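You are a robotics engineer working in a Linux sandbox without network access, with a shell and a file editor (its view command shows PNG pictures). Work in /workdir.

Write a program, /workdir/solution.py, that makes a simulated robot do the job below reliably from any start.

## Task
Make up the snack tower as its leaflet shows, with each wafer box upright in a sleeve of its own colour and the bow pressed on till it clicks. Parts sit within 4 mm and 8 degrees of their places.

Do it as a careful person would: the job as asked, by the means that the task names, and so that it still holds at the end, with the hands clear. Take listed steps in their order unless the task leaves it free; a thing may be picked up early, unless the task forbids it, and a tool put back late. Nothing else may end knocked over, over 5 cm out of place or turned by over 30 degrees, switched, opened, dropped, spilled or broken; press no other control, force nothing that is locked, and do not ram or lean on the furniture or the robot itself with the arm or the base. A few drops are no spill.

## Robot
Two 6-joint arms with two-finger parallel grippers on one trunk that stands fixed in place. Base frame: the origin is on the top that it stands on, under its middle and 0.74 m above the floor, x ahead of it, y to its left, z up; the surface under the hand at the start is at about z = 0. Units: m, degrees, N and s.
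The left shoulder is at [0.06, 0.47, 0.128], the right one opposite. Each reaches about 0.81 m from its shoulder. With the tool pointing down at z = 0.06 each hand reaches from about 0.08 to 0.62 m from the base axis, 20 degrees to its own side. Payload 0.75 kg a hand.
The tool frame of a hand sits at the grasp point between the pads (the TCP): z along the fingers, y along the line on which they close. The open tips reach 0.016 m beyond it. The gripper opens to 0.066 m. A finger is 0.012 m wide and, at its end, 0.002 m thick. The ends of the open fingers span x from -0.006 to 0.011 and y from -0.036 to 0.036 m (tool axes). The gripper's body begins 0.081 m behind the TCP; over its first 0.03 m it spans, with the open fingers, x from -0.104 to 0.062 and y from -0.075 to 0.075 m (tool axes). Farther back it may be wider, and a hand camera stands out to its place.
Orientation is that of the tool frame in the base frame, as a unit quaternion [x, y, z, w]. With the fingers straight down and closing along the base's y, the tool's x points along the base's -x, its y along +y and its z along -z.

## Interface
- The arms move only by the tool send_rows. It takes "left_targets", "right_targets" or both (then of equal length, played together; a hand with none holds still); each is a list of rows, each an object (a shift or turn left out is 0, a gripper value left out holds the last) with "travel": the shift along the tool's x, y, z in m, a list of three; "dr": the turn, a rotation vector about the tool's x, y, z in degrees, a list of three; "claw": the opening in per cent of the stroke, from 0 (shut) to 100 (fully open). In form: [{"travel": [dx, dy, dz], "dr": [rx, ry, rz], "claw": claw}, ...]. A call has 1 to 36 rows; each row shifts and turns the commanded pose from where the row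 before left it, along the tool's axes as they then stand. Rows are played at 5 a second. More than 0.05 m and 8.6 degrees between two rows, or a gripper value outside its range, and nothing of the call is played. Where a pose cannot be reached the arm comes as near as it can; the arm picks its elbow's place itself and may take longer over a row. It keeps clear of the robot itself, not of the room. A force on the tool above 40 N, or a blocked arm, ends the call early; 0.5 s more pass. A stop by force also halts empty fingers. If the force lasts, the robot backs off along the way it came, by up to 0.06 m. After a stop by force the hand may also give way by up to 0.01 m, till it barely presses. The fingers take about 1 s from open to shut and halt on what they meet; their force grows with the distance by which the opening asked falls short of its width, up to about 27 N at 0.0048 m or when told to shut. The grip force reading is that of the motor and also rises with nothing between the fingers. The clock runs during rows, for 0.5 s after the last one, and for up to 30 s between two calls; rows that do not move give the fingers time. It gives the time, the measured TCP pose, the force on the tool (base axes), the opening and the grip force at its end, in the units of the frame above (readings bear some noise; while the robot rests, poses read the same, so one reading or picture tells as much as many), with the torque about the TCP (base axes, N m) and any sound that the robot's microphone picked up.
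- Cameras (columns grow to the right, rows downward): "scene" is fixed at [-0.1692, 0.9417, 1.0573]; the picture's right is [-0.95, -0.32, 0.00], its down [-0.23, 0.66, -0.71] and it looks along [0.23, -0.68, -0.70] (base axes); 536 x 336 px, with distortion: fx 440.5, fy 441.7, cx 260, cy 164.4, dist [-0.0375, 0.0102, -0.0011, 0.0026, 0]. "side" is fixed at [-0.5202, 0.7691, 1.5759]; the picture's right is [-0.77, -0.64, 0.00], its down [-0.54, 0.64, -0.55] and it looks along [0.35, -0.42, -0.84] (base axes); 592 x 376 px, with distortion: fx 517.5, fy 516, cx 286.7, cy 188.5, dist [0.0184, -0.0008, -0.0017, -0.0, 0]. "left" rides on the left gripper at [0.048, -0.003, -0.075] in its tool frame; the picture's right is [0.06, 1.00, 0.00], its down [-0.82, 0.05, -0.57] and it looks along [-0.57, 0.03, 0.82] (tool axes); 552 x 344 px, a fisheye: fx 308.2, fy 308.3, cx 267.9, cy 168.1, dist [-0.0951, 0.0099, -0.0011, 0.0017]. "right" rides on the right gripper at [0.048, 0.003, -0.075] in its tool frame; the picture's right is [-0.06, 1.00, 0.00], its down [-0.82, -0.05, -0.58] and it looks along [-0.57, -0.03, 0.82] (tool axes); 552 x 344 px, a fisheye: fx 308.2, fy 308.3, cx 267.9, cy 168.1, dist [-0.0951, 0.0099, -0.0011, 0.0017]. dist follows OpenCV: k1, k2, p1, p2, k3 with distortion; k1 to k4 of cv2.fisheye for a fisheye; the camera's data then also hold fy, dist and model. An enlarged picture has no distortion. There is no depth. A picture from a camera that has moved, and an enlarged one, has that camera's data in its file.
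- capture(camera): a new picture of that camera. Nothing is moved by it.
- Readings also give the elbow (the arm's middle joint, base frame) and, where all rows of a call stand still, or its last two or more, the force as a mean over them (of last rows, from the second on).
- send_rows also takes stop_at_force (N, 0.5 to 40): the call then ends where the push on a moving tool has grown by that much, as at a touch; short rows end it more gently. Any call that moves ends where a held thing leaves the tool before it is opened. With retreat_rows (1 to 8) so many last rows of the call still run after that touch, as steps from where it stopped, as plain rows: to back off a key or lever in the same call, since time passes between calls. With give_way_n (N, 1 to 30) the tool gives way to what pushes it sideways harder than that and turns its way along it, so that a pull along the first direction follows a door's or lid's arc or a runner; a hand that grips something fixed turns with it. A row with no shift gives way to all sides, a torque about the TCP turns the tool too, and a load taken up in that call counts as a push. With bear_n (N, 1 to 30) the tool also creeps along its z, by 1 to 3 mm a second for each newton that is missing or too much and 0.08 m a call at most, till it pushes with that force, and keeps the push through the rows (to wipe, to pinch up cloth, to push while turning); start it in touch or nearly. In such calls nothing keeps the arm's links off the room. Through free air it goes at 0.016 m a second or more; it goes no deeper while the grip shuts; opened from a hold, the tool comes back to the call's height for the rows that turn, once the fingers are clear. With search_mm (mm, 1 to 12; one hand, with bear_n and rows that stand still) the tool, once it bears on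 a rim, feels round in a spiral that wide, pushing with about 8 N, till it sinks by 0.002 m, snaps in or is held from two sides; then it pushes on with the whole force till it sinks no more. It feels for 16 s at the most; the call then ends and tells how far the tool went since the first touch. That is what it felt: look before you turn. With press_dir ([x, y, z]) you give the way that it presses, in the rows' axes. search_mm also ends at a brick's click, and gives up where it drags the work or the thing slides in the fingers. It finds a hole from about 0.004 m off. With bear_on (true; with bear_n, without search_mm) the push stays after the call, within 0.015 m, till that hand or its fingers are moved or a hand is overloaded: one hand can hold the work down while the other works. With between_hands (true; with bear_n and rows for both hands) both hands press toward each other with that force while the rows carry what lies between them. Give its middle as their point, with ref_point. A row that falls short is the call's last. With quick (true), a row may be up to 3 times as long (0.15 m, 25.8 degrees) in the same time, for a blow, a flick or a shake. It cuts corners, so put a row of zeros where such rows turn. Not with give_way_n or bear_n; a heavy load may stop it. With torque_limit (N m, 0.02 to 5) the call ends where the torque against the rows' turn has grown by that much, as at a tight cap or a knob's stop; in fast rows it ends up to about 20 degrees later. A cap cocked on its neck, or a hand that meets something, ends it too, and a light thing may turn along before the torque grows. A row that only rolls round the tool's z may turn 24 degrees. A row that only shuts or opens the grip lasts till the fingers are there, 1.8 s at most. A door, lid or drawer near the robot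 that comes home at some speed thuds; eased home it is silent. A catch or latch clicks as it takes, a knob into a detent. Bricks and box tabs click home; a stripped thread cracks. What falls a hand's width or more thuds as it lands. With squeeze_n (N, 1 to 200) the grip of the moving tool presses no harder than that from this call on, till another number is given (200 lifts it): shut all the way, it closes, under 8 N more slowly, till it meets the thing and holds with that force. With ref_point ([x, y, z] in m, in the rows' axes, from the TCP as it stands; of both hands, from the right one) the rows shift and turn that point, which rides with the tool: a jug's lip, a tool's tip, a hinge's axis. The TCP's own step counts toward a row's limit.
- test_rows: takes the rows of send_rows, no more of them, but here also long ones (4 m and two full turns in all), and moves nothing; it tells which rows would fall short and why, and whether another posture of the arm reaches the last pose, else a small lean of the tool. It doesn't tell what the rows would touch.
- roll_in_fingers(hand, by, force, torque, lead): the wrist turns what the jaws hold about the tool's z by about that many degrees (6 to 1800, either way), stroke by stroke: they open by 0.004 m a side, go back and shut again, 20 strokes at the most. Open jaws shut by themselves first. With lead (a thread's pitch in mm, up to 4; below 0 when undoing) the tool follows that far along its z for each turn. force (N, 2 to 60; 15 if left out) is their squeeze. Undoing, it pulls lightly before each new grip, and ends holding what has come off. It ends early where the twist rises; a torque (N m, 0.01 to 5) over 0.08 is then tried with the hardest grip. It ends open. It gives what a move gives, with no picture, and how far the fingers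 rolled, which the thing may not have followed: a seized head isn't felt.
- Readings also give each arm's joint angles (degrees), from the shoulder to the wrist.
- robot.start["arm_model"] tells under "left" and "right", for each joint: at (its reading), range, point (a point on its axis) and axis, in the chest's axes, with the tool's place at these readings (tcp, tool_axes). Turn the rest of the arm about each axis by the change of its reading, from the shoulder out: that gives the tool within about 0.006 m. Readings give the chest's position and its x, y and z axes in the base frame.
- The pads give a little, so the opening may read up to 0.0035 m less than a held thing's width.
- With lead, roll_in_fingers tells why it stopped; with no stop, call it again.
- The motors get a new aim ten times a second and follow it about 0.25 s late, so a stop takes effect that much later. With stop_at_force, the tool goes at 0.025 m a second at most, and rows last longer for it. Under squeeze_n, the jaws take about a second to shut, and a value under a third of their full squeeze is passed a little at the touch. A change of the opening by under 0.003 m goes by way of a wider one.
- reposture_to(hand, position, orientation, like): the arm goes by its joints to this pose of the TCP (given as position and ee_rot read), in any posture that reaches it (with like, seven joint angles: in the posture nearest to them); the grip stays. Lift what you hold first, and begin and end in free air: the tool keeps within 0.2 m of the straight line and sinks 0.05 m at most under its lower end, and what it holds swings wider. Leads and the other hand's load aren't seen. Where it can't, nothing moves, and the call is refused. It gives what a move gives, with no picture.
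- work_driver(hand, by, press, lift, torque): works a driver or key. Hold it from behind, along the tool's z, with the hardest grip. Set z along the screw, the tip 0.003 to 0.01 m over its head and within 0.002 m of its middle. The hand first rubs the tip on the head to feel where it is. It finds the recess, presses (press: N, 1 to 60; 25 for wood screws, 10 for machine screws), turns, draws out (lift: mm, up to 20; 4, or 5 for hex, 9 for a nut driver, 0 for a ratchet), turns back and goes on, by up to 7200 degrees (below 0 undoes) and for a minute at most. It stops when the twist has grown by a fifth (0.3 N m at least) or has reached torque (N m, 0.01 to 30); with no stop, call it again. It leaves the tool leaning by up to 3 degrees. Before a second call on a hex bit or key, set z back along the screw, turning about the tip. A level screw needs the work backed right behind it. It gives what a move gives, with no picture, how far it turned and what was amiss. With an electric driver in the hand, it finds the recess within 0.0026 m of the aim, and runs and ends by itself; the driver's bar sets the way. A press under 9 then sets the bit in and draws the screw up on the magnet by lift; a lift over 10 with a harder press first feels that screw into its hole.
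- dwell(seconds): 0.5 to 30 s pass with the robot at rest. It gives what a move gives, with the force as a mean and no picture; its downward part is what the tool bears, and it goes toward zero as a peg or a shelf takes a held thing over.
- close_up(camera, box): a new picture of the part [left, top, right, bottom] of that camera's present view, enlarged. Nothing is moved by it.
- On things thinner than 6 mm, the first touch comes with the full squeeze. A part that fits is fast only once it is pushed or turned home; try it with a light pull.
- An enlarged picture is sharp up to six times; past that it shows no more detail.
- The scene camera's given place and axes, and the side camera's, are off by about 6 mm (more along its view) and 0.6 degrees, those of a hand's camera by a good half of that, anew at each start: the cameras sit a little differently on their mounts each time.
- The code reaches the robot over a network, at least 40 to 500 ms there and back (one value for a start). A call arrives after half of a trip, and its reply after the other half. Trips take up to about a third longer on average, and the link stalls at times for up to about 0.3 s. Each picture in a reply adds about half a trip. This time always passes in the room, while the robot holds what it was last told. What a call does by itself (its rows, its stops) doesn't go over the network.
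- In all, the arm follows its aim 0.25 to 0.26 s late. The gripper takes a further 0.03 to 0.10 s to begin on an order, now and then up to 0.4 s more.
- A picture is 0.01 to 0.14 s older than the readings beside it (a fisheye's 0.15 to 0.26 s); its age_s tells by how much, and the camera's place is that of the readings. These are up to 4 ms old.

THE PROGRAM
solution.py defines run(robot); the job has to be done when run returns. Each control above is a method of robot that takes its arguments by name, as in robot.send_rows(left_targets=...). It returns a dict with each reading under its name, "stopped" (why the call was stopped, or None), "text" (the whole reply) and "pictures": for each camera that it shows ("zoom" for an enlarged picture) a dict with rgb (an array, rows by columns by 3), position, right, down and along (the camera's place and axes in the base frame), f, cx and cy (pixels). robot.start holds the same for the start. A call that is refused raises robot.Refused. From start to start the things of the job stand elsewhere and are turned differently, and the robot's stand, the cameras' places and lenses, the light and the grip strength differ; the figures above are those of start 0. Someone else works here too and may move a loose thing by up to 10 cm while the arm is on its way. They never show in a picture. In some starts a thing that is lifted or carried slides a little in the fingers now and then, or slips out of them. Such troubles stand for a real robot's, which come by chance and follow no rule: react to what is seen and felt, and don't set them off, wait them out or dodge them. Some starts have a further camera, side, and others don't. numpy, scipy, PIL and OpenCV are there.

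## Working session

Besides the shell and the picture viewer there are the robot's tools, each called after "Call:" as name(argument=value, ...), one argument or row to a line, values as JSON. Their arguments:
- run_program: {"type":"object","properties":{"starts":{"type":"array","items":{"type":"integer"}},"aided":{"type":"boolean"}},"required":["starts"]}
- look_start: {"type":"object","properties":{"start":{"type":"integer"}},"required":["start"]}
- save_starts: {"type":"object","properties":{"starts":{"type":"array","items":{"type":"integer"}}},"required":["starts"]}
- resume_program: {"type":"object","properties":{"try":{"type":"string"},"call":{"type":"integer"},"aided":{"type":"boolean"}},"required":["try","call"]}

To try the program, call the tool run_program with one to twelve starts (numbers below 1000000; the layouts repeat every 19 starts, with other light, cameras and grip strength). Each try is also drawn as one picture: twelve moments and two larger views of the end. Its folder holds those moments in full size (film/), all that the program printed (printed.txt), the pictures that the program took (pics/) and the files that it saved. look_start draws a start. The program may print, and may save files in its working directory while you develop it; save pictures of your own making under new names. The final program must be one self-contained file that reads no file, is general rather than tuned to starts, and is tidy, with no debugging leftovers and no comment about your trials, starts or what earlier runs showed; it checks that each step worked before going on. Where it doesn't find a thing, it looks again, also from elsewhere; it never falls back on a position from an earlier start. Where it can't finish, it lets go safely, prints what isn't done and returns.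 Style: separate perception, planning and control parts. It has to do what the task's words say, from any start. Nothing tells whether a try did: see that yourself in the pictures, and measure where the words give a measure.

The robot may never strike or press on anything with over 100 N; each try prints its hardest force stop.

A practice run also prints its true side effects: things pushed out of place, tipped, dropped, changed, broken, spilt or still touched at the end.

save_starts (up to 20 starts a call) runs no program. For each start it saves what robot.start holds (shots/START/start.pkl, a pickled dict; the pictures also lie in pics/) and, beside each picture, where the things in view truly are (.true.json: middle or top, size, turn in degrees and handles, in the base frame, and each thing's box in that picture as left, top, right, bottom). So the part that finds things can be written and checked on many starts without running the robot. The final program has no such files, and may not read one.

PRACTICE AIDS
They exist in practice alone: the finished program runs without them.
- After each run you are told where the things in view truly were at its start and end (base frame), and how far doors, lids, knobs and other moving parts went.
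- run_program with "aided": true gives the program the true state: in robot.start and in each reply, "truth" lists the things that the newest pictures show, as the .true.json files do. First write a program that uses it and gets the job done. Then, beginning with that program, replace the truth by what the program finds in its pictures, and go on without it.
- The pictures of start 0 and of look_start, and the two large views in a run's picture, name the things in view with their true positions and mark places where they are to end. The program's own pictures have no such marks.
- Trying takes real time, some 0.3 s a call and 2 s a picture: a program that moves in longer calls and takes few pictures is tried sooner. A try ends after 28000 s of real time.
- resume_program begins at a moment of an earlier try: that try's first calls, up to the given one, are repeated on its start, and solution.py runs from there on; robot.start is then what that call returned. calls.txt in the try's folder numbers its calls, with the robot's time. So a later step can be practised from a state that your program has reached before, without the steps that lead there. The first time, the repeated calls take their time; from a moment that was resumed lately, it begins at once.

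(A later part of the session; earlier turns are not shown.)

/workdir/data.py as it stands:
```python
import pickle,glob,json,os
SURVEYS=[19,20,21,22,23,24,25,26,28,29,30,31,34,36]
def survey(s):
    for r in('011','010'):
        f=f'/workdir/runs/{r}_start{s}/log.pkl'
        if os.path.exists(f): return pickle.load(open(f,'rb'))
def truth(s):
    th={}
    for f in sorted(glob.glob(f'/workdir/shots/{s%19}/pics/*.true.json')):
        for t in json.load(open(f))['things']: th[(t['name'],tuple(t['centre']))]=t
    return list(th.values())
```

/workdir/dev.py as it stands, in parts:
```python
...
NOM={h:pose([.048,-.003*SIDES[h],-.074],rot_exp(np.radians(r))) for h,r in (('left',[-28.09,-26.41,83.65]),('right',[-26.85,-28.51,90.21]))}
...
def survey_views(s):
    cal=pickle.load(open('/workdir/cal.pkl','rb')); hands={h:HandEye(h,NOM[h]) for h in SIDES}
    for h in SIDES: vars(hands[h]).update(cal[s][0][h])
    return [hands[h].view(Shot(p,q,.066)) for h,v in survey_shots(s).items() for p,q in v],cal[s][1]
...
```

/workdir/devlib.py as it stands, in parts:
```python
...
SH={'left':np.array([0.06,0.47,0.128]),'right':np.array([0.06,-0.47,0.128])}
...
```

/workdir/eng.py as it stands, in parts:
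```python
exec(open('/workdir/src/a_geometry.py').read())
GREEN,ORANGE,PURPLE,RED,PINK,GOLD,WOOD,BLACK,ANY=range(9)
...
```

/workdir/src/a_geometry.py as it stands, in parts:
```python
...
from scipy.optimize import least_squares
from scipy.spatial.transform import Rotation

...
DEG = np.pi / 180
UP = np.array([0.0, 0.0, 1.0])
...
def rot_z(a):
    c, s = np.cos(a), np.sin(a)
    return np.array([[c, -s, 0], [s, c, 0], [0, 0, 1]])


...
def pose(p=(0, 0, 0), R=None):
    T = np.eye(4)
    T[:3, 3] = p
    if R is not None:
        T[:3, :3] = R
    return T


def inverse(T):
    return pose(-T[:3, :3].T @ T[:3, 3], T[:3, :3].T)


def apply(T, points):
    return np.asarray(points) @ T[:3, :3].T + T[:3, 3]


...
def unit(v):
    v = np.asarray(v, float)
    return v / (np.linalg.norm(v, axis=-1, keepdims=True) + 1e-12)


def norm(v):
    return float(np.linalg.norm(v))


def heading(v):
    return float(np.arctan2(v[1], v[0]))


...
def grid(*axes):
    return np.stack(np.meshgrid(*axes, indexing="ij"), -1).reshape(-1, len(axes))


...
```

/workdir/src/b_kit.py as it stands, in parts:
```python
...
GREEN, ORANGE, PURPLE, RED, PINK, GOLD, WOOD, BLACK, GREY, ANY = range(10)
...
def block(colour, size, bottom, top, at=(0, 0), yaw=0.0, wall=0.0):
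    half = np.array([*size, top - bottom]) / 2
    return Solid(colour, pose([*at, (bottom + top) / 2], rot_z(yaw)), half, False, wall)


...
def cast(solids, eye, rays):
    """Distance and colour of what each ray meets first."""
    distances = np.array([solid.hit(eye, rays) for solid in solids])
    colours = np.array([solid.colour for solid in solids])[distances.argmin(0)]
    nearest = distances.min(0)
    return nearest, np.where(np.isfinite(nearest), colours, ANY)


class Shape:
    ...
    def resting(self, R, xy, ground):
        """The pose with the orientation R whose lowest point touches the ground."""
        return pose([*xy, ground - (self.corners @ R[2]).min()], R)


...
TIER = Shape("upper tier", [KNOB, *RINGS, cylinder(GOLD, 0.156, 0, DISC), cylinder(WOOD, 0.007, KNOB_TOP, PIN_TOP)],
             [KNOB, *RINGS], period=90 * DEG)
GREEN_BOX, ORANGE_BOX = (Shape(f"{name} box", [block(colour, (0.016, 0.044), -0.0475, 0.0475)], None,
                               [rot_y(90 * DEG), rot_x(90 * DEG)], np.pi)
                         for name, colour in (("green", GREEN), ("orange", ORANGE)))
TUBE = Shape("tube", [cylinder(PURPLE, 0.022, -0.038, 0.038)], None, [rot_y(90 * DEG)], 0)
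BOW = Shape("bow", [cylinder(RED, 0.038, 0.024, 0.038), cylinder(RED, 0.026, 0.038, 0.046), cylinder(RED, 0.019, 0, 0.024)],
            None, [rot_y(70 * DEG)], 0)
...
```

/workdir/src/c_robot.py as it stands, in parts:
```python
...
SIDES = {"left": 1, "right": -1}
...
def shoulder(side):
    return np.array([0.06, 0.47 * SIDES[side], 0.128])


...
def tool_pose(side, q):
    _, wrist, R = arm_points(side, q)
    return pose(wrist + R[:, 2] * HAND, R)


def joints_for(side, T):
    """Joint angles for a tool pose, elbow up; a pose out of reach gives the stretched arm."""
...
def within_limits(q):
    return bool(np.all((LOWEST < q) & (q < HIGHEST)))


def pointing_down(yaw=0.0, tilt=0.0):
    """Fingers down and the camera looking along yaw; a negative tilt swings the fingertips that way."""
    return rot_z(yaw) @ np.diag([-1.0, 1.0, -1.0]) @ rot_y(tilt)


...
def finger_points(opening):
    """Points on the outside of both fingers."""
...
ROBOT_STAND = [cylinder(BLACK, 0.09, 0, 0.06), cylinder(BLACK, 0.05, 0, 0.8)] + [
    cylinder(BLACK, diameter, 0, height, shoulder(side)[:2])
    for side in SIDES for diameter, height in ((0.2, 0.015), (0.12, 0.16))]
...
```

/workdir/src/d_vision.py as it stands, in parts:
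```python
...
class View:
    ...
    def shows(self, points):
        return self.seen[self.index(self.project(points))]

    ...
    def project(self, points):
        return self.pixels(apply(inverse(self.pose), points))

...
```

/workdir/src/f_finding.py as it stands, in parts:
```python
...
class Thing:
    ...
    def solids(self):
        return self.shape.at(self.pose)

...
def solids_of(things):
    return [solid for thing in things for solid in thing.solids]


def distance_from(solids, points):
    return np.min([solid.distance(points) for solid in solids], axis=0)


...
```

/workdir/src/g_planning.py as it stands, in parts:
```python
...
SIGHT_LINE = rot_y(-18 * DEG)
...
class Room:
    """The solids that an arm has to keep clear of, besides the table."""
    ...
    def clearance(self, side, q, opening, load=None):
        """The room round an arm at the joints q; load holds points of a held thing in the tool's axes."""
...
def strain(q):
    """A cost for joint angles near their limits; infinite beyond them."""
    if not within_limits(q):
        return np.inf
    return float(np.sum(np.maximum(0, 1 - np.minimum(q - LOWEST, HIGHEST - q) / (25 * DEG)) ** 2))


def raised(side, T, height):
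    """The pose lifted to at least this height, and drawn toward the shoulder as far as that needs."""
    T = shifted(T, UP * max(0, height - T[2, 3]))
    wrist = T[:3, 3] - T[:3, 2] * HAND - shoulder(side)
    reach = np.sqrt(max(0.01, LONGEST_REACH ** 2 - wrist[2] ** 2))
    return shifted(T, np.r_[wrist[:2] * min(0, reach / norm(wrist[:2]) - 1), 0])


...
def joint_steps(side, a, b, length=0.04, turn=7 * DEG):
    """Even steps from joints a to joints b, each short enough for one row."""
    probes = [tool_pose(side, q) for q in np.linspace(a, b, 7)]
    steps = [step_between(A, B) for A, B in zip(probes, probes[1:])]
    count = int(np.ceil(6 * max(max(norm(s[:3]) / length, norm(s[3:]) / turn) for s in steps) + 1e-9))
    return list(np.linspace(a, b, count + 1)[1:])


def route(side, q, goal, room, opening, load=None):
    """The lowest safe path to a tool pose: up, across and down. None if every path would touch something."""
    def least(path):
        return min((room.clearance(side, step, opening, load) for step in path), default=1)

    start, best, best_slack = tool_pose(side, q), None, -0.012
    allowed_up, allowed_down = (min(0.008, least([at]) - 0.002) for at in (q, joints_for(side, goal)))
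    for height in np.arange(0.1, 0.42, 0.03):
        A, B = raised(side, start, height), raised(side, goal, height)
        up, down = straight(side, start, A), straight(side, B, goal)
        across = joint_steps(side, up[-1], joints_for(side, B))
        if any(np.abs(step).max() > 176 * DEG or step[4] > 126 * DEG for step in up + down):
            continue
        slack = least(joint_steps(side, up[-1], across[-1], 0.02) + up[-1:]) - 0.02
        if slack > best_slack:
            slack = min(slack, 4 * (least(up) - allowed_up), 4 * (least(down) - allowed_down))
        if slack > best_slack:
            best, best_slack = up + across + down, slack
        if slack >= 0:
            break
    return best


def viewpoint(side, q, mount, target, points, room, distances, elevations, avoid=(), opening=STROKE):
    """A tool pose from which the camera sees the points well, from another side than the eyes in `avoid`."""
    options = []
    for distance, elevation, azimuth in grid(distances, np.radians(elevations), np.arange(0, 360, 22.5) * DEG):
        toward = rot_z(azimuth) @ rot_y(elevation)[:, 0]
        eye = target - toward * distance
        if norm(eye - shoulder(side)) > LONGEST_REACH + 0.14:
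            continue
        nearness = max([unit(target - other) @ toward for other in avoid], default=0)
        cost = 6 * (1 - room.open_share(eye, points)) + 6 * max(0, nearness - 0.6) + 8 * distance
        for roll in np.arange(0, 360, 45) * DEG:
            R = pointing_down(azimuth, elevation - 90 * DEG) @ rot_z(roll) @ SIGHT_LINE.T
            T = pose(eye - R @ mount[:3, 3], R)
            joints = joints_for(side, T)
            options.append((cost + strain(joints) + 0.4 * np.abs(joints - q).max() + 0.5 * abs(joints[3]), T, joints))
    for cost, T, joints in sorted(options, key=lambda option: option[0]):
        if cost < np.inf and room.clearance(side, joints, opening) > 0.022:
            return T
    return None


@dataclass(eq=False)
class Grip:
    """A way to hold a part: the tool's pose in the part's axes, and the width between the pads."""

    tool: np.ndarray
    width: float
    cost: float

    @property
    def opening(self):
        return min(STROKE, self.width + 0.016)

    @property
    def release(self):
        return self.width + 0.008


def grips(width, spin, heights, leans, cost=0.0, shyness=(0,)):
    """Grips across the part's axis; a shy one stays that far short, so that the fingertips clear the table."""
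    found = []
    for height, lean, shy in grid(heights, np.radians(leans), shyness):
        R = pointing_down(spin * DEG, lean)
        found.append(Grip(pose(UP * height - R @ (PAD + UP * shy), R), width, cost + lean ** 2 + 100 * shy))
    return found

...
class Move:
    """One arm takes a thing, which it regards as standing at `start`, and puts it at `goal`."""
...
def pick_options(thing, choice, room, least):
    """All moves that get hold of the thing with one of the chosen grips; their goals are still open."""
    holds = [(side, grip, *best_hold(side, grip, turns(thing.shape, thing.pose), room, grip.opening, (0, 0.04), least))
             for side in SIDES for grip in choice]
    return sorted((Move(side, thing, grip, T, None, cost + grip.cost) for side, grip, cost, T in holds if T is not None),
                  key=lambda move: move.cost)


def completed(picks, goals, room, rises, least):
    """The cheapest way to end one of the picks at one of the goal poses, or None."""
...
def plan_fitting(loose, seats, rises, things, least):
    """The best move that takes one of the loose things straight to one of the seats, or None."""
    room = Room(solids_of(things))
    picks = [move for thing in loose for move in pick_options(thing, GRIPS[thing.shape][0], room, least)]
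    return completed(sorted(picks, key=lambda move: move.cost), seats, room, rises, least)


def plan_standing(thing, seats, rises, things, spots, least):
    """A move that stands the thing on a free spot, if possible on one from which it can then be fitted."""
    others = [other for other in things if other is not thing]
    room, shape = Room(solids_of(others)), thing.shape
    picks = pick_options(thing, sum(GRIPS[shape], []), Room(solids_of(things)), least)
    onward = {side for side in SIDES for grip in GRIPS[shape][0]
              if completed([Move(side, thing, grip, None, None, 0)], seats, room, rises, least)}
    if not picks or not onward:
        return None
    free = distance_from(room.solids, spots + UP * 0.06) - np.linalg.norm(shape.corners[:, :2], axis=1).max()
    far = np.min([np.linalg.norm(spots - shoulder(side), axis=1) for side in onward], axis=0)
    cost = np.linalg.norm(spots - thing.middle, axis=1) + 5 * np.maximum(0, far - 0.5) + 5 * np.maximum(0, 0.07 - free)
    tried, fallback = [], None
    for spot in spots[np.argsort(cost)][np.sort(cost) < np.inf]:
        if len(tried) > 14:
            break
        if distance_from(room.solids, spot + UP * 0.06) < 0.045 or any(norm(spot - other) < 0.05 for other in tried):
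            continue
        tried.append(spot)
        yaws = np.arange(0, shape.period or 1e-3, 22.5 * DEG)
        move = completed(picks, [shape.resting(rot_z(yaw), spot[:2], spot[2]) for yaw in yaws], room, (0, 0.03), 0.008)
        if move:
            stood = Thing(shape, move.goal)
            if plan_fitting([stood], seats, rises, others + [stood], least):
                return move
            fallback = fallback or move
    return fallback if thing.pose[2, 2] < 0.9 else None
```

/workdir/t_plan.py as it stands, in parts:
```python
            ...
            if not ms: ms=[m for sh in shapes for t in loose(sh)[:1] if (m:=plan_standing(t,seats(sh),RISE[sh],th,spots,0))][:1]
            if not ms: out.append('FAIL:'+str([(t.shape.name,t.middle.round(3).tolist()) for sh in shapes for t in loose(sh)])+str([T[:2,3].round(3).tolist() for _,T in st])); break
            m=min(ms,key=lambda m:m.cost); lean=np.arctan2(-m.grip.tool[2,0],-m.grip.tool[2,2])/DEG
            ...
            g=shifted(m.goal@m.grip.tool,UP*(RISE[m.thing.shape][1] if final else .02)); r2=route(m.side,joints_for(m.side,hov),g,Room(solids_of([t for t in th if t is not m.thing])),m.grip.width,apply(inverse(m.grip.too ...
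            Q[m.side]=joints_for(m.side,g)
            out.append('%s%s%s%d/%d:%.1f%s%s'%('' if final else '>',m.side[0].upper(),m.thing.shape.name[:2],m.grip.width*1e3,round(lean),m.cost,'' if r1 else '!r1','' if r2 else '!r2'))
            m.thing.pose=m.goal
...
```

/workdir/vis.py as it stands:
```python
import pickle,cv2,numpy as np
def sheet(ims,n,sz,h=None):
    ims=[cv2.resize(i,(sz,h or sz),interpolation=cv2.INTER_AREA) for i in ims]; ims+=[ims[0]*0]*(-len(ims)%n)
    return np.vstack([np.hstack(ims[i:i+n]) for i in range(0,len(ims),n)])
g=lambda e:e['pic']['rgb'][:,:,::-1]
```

```bash
cd /workdir && export OMP_NUM_THREADS=1 OPENBLAS_NUM_THREADS=1 && python3 - <<'EOF'
s=open('src/g_planning.py').read()
a=s.index('def route('); b=s.index('def viewpoint')
s=s[:a]+'''def route(side, q, goal, room, opening, load=None):
    """A short path to a tool pose that keeps its distance and crosses the table high up; None if there is none."""
    ends = np.array([q, joints_for(side, goal)])
    tools = [tool_pose(side, end) for end in ends]
    needs = [min(0.008, room.clearance(side, end, opening, load) - 0.002) for end in ends]

    def safe(joints):
        at = tool_pose(side, joints)[:2, 3]
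        need = min(0.02, *(least + 0.2 * norm(at - T[:2, 3]) for least, T in zip(needs, tools)))
        return room.clearance(side, joints, opening, load) > need

    random = np.random.default_rng(0)
    stops = [joints_for(side, raised(side, T, T[2, 3] + rise)) for T in tools for rise in np.arange(0.03, 0.26, 0.04)]
    stops += [end + random.normal([0, -0.25, 0, 0, 0, 0], 0.2) * size for end in ends for size in np.linspace(0.3, 1.3, 30)]
    nodes = np.array([*ends, *(stop for stop in stops if within_limits(stop) and safe(stop))])
    poses = np.array([tool_pose(side, node) for node in nodes])
    lowest = np.array([apply(T, finger_points(opening) if load is None else load)[:, 2].min() for T in poses])
    low = np.clip((0.13 - np.minimum.outer(lowest, lowest)) / 0.04, 0, 1)
    cost = (cdist(poses[:, :3, 3], poses[:, :3, 3]) + 0.1 * cdist(nodes, nodes) + 0.02
            + 5 * low * cdist(poses[:, :2, 3], poses[:, :2, 3]))
    checked = {}
    for _ in range(400):
        after, chain = dijkstra(cost, indices=1, return_predecessors=True)[1], [0]
        while chain[-1] > -1 and chain[-1] != 1:
            chain.append(after[chain[-1]])
        if chain[-1] < 0:
            break
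        legs = list(zip(chain, chain[1:]))
        for a, b in legs:
            if (a, b) not in checked:
                checked[a, b] = all(map(safe, random.permutation(joint_steps(side, nodes[a], nodes[b], 0.015))))
            if not checked[a, b]:
                cost[a, b] = cost[b, a] = np.inf
                break
        else:
            return [step for a, b in legs for step in joint_steps(side, nodes[a], nodes[b])]
    return None


'''+s[b:]
s=s.replace("    count = int(np.ceil(6 * max(max(norm(s[:3]) / length, norm(s[3:]) / turn) for s in steps) + 1e-9))\n    return list(np.linspace(a, b, count + 1)[1:])",
"    count = max(np.abs(b - a).max() / (1.5 * turn), *(6 * max(norm(s[:3]) / length, norm(s[3:]) / turn) for s in steps))\n    return list(np.linspace(a, b, int(count) + 2)[1:])")
a=s.index('def plan_standing')
s=s[:a]+'''def good_spots(thing, room, spots, sides, reach):
    """Some roomy spots near the thing that lie within `reach` of one of the shoulders; the best first."""
    free = distance_from(room.solids, spots + UP * 0.06)
    far = np.min([np.linalg.norm(spots - shoulder(side), axis=1) for side in sides], axis=0)
    cost = np.linalg.norm(spots - thing.middle, axis=1) + 5 * np.maximum(0, far - reach) + 6 * np.maximum(0, 0.1 - free)
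    chosen = []
    for index in np.argsort(cost):
        if len(chosen) < 12 and free[index] > 0.05 and all(norm(spots[index] - other) > 0.05 for other in chosen):
            chosen.append(spots[index])
    return chosen


def plan_standing(thing, seats, rises, things, spots, least):
    """A move that stands the thing on a spot from which it can then be fitted, or failing that on any spot."""
    others = [other for other in things if other is not thing]
    room, shape, fallback = Room(solids_of(others)), thing.shape, None
    picks = pick_options(thing, GRIPS[shape].fitting + GRIPS[shape].standing, Room(solids_of(things)), least)
    onward = [side for side in SIDES
              if completed([Move(side, thing, grip, None, None, 0) for grip in GRIPS[shape].fitting], seats, room, rises, least)]
    for spot in good_spots(thing, room, spots, onward, 0.5) if picks and onward else []:
        goals = [shape.resting(rot_z(yaw), spot[:2], spot[2]) for yaw in np.arange(0, shape.period or 0.1, 22.5 * DEG)]
        move = completed(picks, goals, room, (0, 0.03), 0.008)
        if move:
            stood = Thing(shape, move.goal)
            if plan_fitting([stood], seats, rises, others + [stood], least):
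                return move
            fallback = fallback or move
    return fallback if thing.lying else None


def plan_laying(thing, things, spots, least):
    """A move that lays a lying thing where there is room to stand it up, its upper end away from the shoulder."""
    others = [other for other in things if other is not thing]
    room, shape = Room(solids_of(others)), thing.shape
    picks = pick_options(thing, GRIPS[shape].laying, Room(solids_of(things)), least)
    for spot in good_spots(thing, room, spots, [picks[0].side], 0.42) if picks else []:
        away = heading(spot - shoulder(picks[0].side))
        goals = [shape.resting(rot_z(away - heading(R[:, 2]) + turn) @ R, spot[:2], spot[2])
                 for R in shape.rests[1:] for turn in np.radians([-60, -30, 0, 30, 60])]
        move = completed(picks, goals, room, (0.001, 0.03), 0)
        if move:
            laid = Thing(shape, move.goal)
            onward = pick_options(laid, GRIPS[shape].standing, Room(solids_of(others + [laid])), least)
            if onward and onward[0].cost < 3.5:
                return move
    return None
'''
a=s.index('STEEP = '); b=s.index('@dataclass\nclass Move')
s=s[:a]+'''@dataclass
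class Grips:
    """The grips with which a part is fitted to the tower, stood up from lying, and laid elsewhere."""

    fitting: list
    standing: list
    laying: list


STEEP, SQUARE, SHY = (-65, -55, -45, 45, 55, 65), (-90, 90), (0, 0.003, 0.006)
BOX_GRIPS = Grips(grips(0.016, 90, [0.0345], [-4, 4, 11]) + grips(0.044, 0, [0.0345], [-14, -7, 0, 8, 16], 0.3),
                  grips(0.016, 90, [0.03, 0.015], STEEP) + grips(0.044, 0, [0.03, 0.015], STEEP, 0, SHY),
                  grips(0.016, 90, [-0.02, 0, 0.02], SQUARE) + grips(0.044, 0, [-0.02, 0, 0.02], SQUARE, 0, SHY))
GRIPS = {
    GREEN_BOX: BOX_GRIPS,
    ORANGE_BOX: BOX_GRIPS,
    TUBE: Grips(grips(0.022, 0, [0.027], [-18, -9, 0, 9, 17], 0, (0, 0.004)),
                grips(0.022, 0, [0.022, 0.01], STEEP, 0, SHY), grips(0.022, 0, [-0.018, 0, 0.018], SQUARE, 0, SHY)),
    TIER: Grips(grips(0.0278, 0, [0.048], [-27, -18, -9, 0, 9, 18, 27]), [], []),
    BOW: Grips(grips(0.04, 0, [0.03], [-24, -16, -8, 0, 8, 16, 24]), grips(0.04, 0, [0.03], STEEP), grips(0.04, 0, [0.03], SQUARE)),
}


'''+s[b:]
s=s.replace("GRIPS[thing.shape][0]","GRIPS[thing.shape].fitting")
open('src/g_planning.py','w').write(s)
s=open('src/f_finding.py').read()
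s=s.replace('''    @property
    def middle(self):''','''    @property
    def lying(self):
        return self.pose[2, 2] < 0.8

    @property
    def middle(self):''')
open('src/f_finding.py','w').write(s)
s=open('src/a_geometry.py').read()
s=s.replace("from scipy.spatial.transform","from scipy.sparse.csgraph import dijkstra\nfrom scipy.spatial.distance import cdist\nfrom scipy.spatial.transform")
open('src/a_geometry.py','w').write(s)
s=open('t_plan.py').read()
s=s.replace("            if not ms: out.append('FAIL","            if not ms: ms=[m for sh in shapes for t in loose(sh)[:1] if t.lying and (m:=plan_laying(t,th,spots,0))][:1]\n            if not ms or len(out)>30: out.append('FAIL")
s=s.replace("out.append('%s%s%s%d","if not(r1 and r2 and final) or m.cost>2.5: out.append('%s%s%s%d").replace("Q[m.side]=joints_for(m.side,g)","Q[m.side]=joints_for(m.side,pose([.25,.35*SIDES[m.side],.3],pointing_down()))")
open('t_plan.py','w').write(s)
EOF
(python3 t_plan.py 0 1 2 3 4 5 6 7 8 9 > /tmp/a.txt &  python3 t_plan.py 10 11 12 13 14 15 16 17 18 > /tmp/b.txt; wait); cat /tmp/a.txt /tmp/b.txt
```

```text
0 31s >Lgr44/-90:5.1 >Lgr44/55:4.3 >Lgr16/65:4.4
1 36s >Lgr44/55:3.8 >Lor16/-90:3.2 >Lor16/55:2.6 >Lor44/55:4.2 >Lgr44/-45:5.2 Lgr44/-16:3.2 >Lor44/-90:5.1 >Lor44/55:4.3 Lor44/-16:3.7
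2 34s >Lor44/-45:5.1 >Lgr16/4:0.5 >Lgr16/4:0.5 >Rtu22/0:0.5
3 22s >Lor44/55:3.9 >Lor44/55:4.7 Lor44/-16:3.7 >Rtu22/-90:4.4 >Rtu22/55:3.7
4 16s 
5 23s >Lor44/55:4.3
6 21s >Lor16/-55:3.1 >Lgr44/-45:4.4
7 20s Lgr44/-16:3.2 >Lor44/55:3.0 Lor44/-16:3.7 >Rtu22/-90:4.3 >Rtu22/55:3.7
8 28s >Lgr44/55:4.3 Rtu22/18:2.9 >Rtu22/9:0.8
9 18s >Lgr44/55:4.3 >Rtu22/65:5.0
10 35s >Lor44/-90:4.5 >Lor44/55:4.3 >Lor44/55:4.3 Rtu22/-17:4.2 >Rtu22/-90:4.3 >Rtu22/-45:4.4
11 26s >Lgr44/55:3.3 >Lgr44/-90:5.3 >Lgr44/55:4.3
12 20s 
13 19s >Lgr44/55:3.7
14 28s >Rtu22/-90:4.4 >Rtu22/55:3.7
15 22s FAIL:[('orange box', [0.545, 0.281, 0.022])][[0.274, -0.049]]
16 21s >Lor44/65:6.3 >Rtu22/-55:5.5
17 21s >Lor16/-65:3.9 >Lgr44/55:4.4 >Rtu22/55:3.5
18 24s Rtu22/-17:3.8 >Rtu22/9:0.6
```

```bash
cd /workdir && export OMP_NUM_THREADS=1 OPENBLAS_NUM_THREADS=1 && python3 - <<'EOF'
s=open('src/g_planning.py').read()
s=s.replace('''    for spot in good_spots(thing, room, spots, onward, 0.5) if picks and onward else []:
''','''    if not picks or not onward:
        return None
    for spot in good_spots(thing, room, spots, onward, 0.5) + good_spots(thing, room, spots, [picks[0].side], 0.42):
''').replace("len(chosen) < 12","len(chosen) < 8")
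open('src/g_planning.py','w').write(s)
EOF
cat > t_b.py <<'EOF'
from dev import *
F=pickle.load(open('found.pkl','rb')); SH={x.name:x for x in(GREEN_BOX,ORANGE_BOX,TUBE)}; C={k:[] for k in('green boxw','orange boxw','green boxn','orange boxn','tubet')}
z=np.linspace(1,-1,96)
for s in SURVEYS[:10]:
    V,B=survey_views(s)
    for n,T in F[s]:
        if n in SH and T[2,2]>.98:
            h=SH[n].solids[0].half
            for v in V:
                e=apply(inverse(T),v.eye); d=norm(e)
                if n=='tube': a=heading(e)+np.linspace(-1,1,22); faces=[('t',np.c_[.011*np.cos(a),.011*np.sin(a)],np.hypot(*e[:2])/d)]
                else: u=np.linspace(-1,1,44); faces=[('w',np.c_[0*u+np.sign(e[0])*h[0],u*h[1]*np.sign(e[0])],abs(e[0])/d),('n',np.c_[u[::3]*h[0],0*u[::3]+np.sign(e[1])*h[1]],abs(e[1])/d)]
                for k,xy,c in faces:
                    P=apply(T,np.array([[*p,zz*h[2]] for zz in z for p in xy]))
                    if v.shows(P).all():
                        U=np.float32(v.project(P)).reshape(96,-1,2); C[n+k].append((-c/d,cv2.remap(v.picture['rgb'],U[...,0],U[...,1],cv2.INTER_CUBIC)[:,:,::-1]))
cv2.imwrite('v/m.png',cv2.resize(np.hstack([im for k in C for _,im in sorted(C[k],key=lambda c:c[0])[:5 if k[-1]!='t' else 10]]),None,fx=2.2,fy=2.2,interpolation=cv2.INTER_CUBIC))
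EOF
python3 t_b.py
```

```text
(no output)
```

View /workdir/v/m.png

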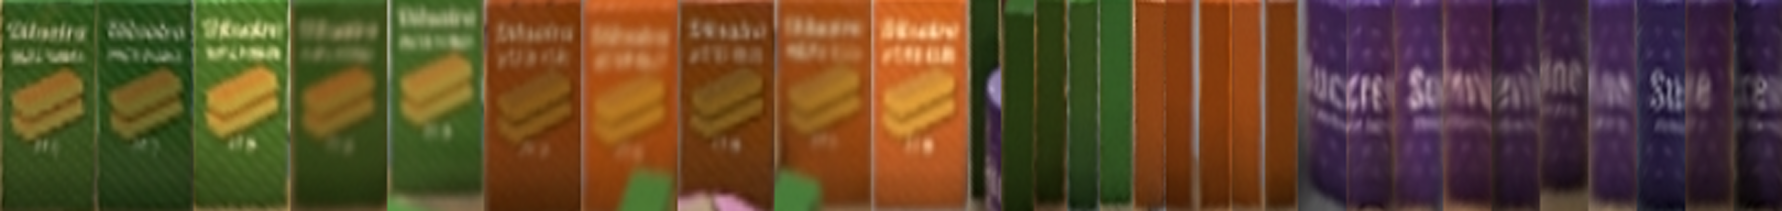

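```bash
cd /workdir && export OMP_NUM_THREADS=1 OPENBLAS_NUM_THREADS=1 && python3 - <<'EOF'
s=open('src/g_planning.py').read()
s=s.replace('''def viewpoint(''','''def sighting_pose(mount, target, distance, elevation, azimuth, roll):
    """The tool pose at which the camera sees the target just above the fingertips, looking along azimuth."""
    R = pointing_down(azimuth, elevation - 90 * DEG) @ rot_z(roll)
    return pose(target - R[:, 2] * distance - R @ SIGHT_LINE.T @ mount[:3, 3], R @ SIGHT_LINE.T)


def viewpoint(''')
s=s.replace('''            R = pointing_down(azimuth, elevation - 90 * DEG) @ rot_z(roll) @ SIGHT_LINE.T
            T = pose(eye - R @ mount[:3, 3], R)
''','''            T = sighting_pose(mount, target, distance, elevation, azimuth, roll)
''')
open('src/g_planning.py','w').write(s)
EOF
cat > t_b.py <<'EOF'
from dev import *
h='left'; M=NOM[h]
blank=Room([block(ANY,(1.,1.3),0,.14,(.3,0)),block(ANY,(.4,.7),0,.28,(.7,0))])
for el,az,ro in [(55,0,0),(62,-55,0),(62,55,0),(70,0,80),(70,0,-80),(76,0,150),(76,0,-150),(50,-30,-40),(50,30,40),(85,0,0)]:
    o=[]
    for c in((.19,-.01),(.274,-.035),(.353,-.012),(.26,.046)):
        t=np.r_[c,.04]; T=sighting_pose(M,t,.29,el*DEG,heading(t-shoulder(h))+az*DEG,ro*DEG); q=joints_for(h,T)
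        o.append('%s z%.2f %s%.0f'%(np.degrees(q[2:]).round().astype(int).tolist(),T[2,3],'ok' if within_limits(q) else 'NO',blank.clearance(h,q,.066)*1e3))
    print(el,az,ro,' | '.join(o))
# survey design
V,B=survey_views(19); v=V[0]; seen=v.seen.copy()
P=grid(np.arange(-.08,.62,.03),np.arange(-.12,.5,.03),[.01,.08]); P=P[(np.hypot(P[:,0]-.06,P[:,1]-.47)>.11)&(np.hypot(P[:,0],P[:,1])>.07)&~((P[:,0]>.52)&(P[:,1]<.2))]
def see(T,q=None):
    v.pose=T@M; d=np.linalg.norm(P-v.eye,axis=1); vis=v.shows(P)*(cast(ROBOT_STAND,v.eye,unit(P-v.eye))[0]>d)
    return vis*np.minimum(1,(.33/d)**2)
W=sum(see(sighting_pose(M,np.array([.26,0,.04]),.29,el*DEG,-1.17+az*DEG,ro*DEG)) for el,az,ro in[(55,0,0),(62,-55,0),(62,55,0),(70,0,80),(70,0,-80)])*.6
C=[(x,y,.3,yaw,t) for x in np.arange(.08,.47,.06) for y in np.arange(.14,.5,.06) for yaw in range(-180,180,30) for t in(0,15,30)]
C2=[];S=[]
for c in C:
    T=pose(c[:3],pointing_down(c[3]*DEG,c[4]*DEG)); q=joints_for(h,T)
    if strain(q)<.5 and blank.clearance(h,q,.066)>.025: C2.append(c); S.append(see(T))
S=np.array(S); first=see(pose((.22,.17,.28),pointing_down(-75*DEG,5*DEG))); W=W+first
U=lambda w:-np.exp(-w/1.2).sum(-1); ch=[]
for k in range(7): ch.append(U(W+S[ch].sum(0)+S).argmax())
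for it in range(3):
    for k in range(7): ch[k]=U(W+S[ch[:k]+ch[k+1:]].sum(0)+S).argmax()
w=W+S[ch].sum(0); print([tuple(np.round(C2[i],2)) for i in ch],np.percentile(w,[0,2,10,50])); print([np.degrees(joints_for(h,pose(C2[i][:3],pointing_down(C2[i][3]*DEG,C2[i][4]*DEG)))).round().tolist() for i in ch]); print(P[np.argsort(w)[:8]].tolist())
EOF
python3 t_b.py | sed 's/np.float64//g'
```

```text
55 0 0 [97, 0, 69, 1] z0.22 ok30 | [85, 0, 71, 0] z0.22 ok30 | [81, 0, 73, 0] z0.22 ok30 | [103, 0, 69, 1] z0.22 ok30
62 -55 0 [66, -9, 92, 66] z0.23 ok30 | [45, -9, 100, 64] z0.23 ok30 | [35, -9, 104, 63] z0.23 ok27 | [75, -9, 90, 68] z0.23 ok30
62 55 0 [68, 9, 92, -66] z0.23 ok13 | [48, 9, 99, -64] z0.23 ok30 | [39, 9, 102, -63] z0.23 ok30 | [77, 9, 89, -67] z0.23 ok30
70 0 80 [85, 21, 78, 62] z0.23 ok-16 | [71, 21, 81, 65] z0.23 ok30 | [66, 21, 82, 66] z0.23 ok30 | [92, 22, 77, 61] z0.23 ok30
70 0 -80 [87, -21, 77, -61] z0.23 ok30 | [73, -21, 80, -64] z0.23 ok30 | [68, -21, 81, -65] z0.23 ok30 | [94, -22, 76, -60] z0.23 ok30
76 0 150 [99, 15, 58, 136] z0.23 ok30 | [88, 14, 59, 138] z0.23 ok30 | [84, 14, 60, 138] z0.23 ok30 | [105, 15, 57, 135] z0.23 ok30
76 0 -150 [100, -15, 57, -137] z0.23 ok30 | [89, -14, 59, -139] z0.23 ok30 | [85, -14, 60, -139] z0.23 ok30 | [106, -15, 57, -136] z0.23 ok30
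50 -30 -40 [93, -28, 78, 23] z0.21 ok30 | [81, -28, 79, 19] z0.21 ok30 | [77, -28, 80, 17] z0.21 ok29 | [99, -29, 78, 25] z0.21 ok30
50 30 40 [93, 28, 78, -22] z0.21 ok-5 | [81, 28, 79, -18] z0.21 ok13 | [77, 28, 80, -17] z0.21 ok30 | [99, 28, 78, -24] z0.21 ok30
85 0 0 [11, 0, 133, 0] z0.25 NO30 | [11, 0, 131, 0] z0.25 NO30 | [11, 0, 130, 0] z0.25 NO30 | [14, 0, 133, 0] z0.25 NO30
[((0.14), (0.14), (0.3), (150.0), (15.0)), ((0.14), (0.38), (0.3), (-90.0), (0.0)), ((0.44), (0.38), (0.3), (150.0), (30.0)), ((0.08), (0.2), (0.3), (30.0), (15.0)), ((0.38), (0.14), (0.3), (60.0), (15.0)), ((0.08), (0.26), (0.3), (0.0), (30.0)), ((0.44), (0.38), (0.3), (-90.0), (15.0))] [0.   1.05 1.96 3.46]
[[-83.0, -9.0, 88.0, 12.0, 92.0, 128.0], [-48.0, -43.0, 111.0, 0.0, 112.0, 42.0], [-8.0, -12.0, 94.0, -12.0, 70.0, -156.0], [-75.0, -19.0, 97.0, -15.0, 98.0, -108.0], [-40.0, 22.0, 46.0, -16.0, 108.0, -105.0], [-60.0, -22.0, 103.0, -28.0, 112.0, -68.0], [-20.0, 11.0, 63.0, 15.0, 111.0, 74.0]]
[[-0.05, -0.09, 0.08], [-0.05, -0.06, 0.01], [-0.05, -0.12, 0.08], [-0.08, -0.06, 0.01], [-0.08, -0.12, 0.08], [-0.08, -0.03, 0.01], [-0.08, -0.09, 0.08], [-0.05, -0.06, 0.08]]
```

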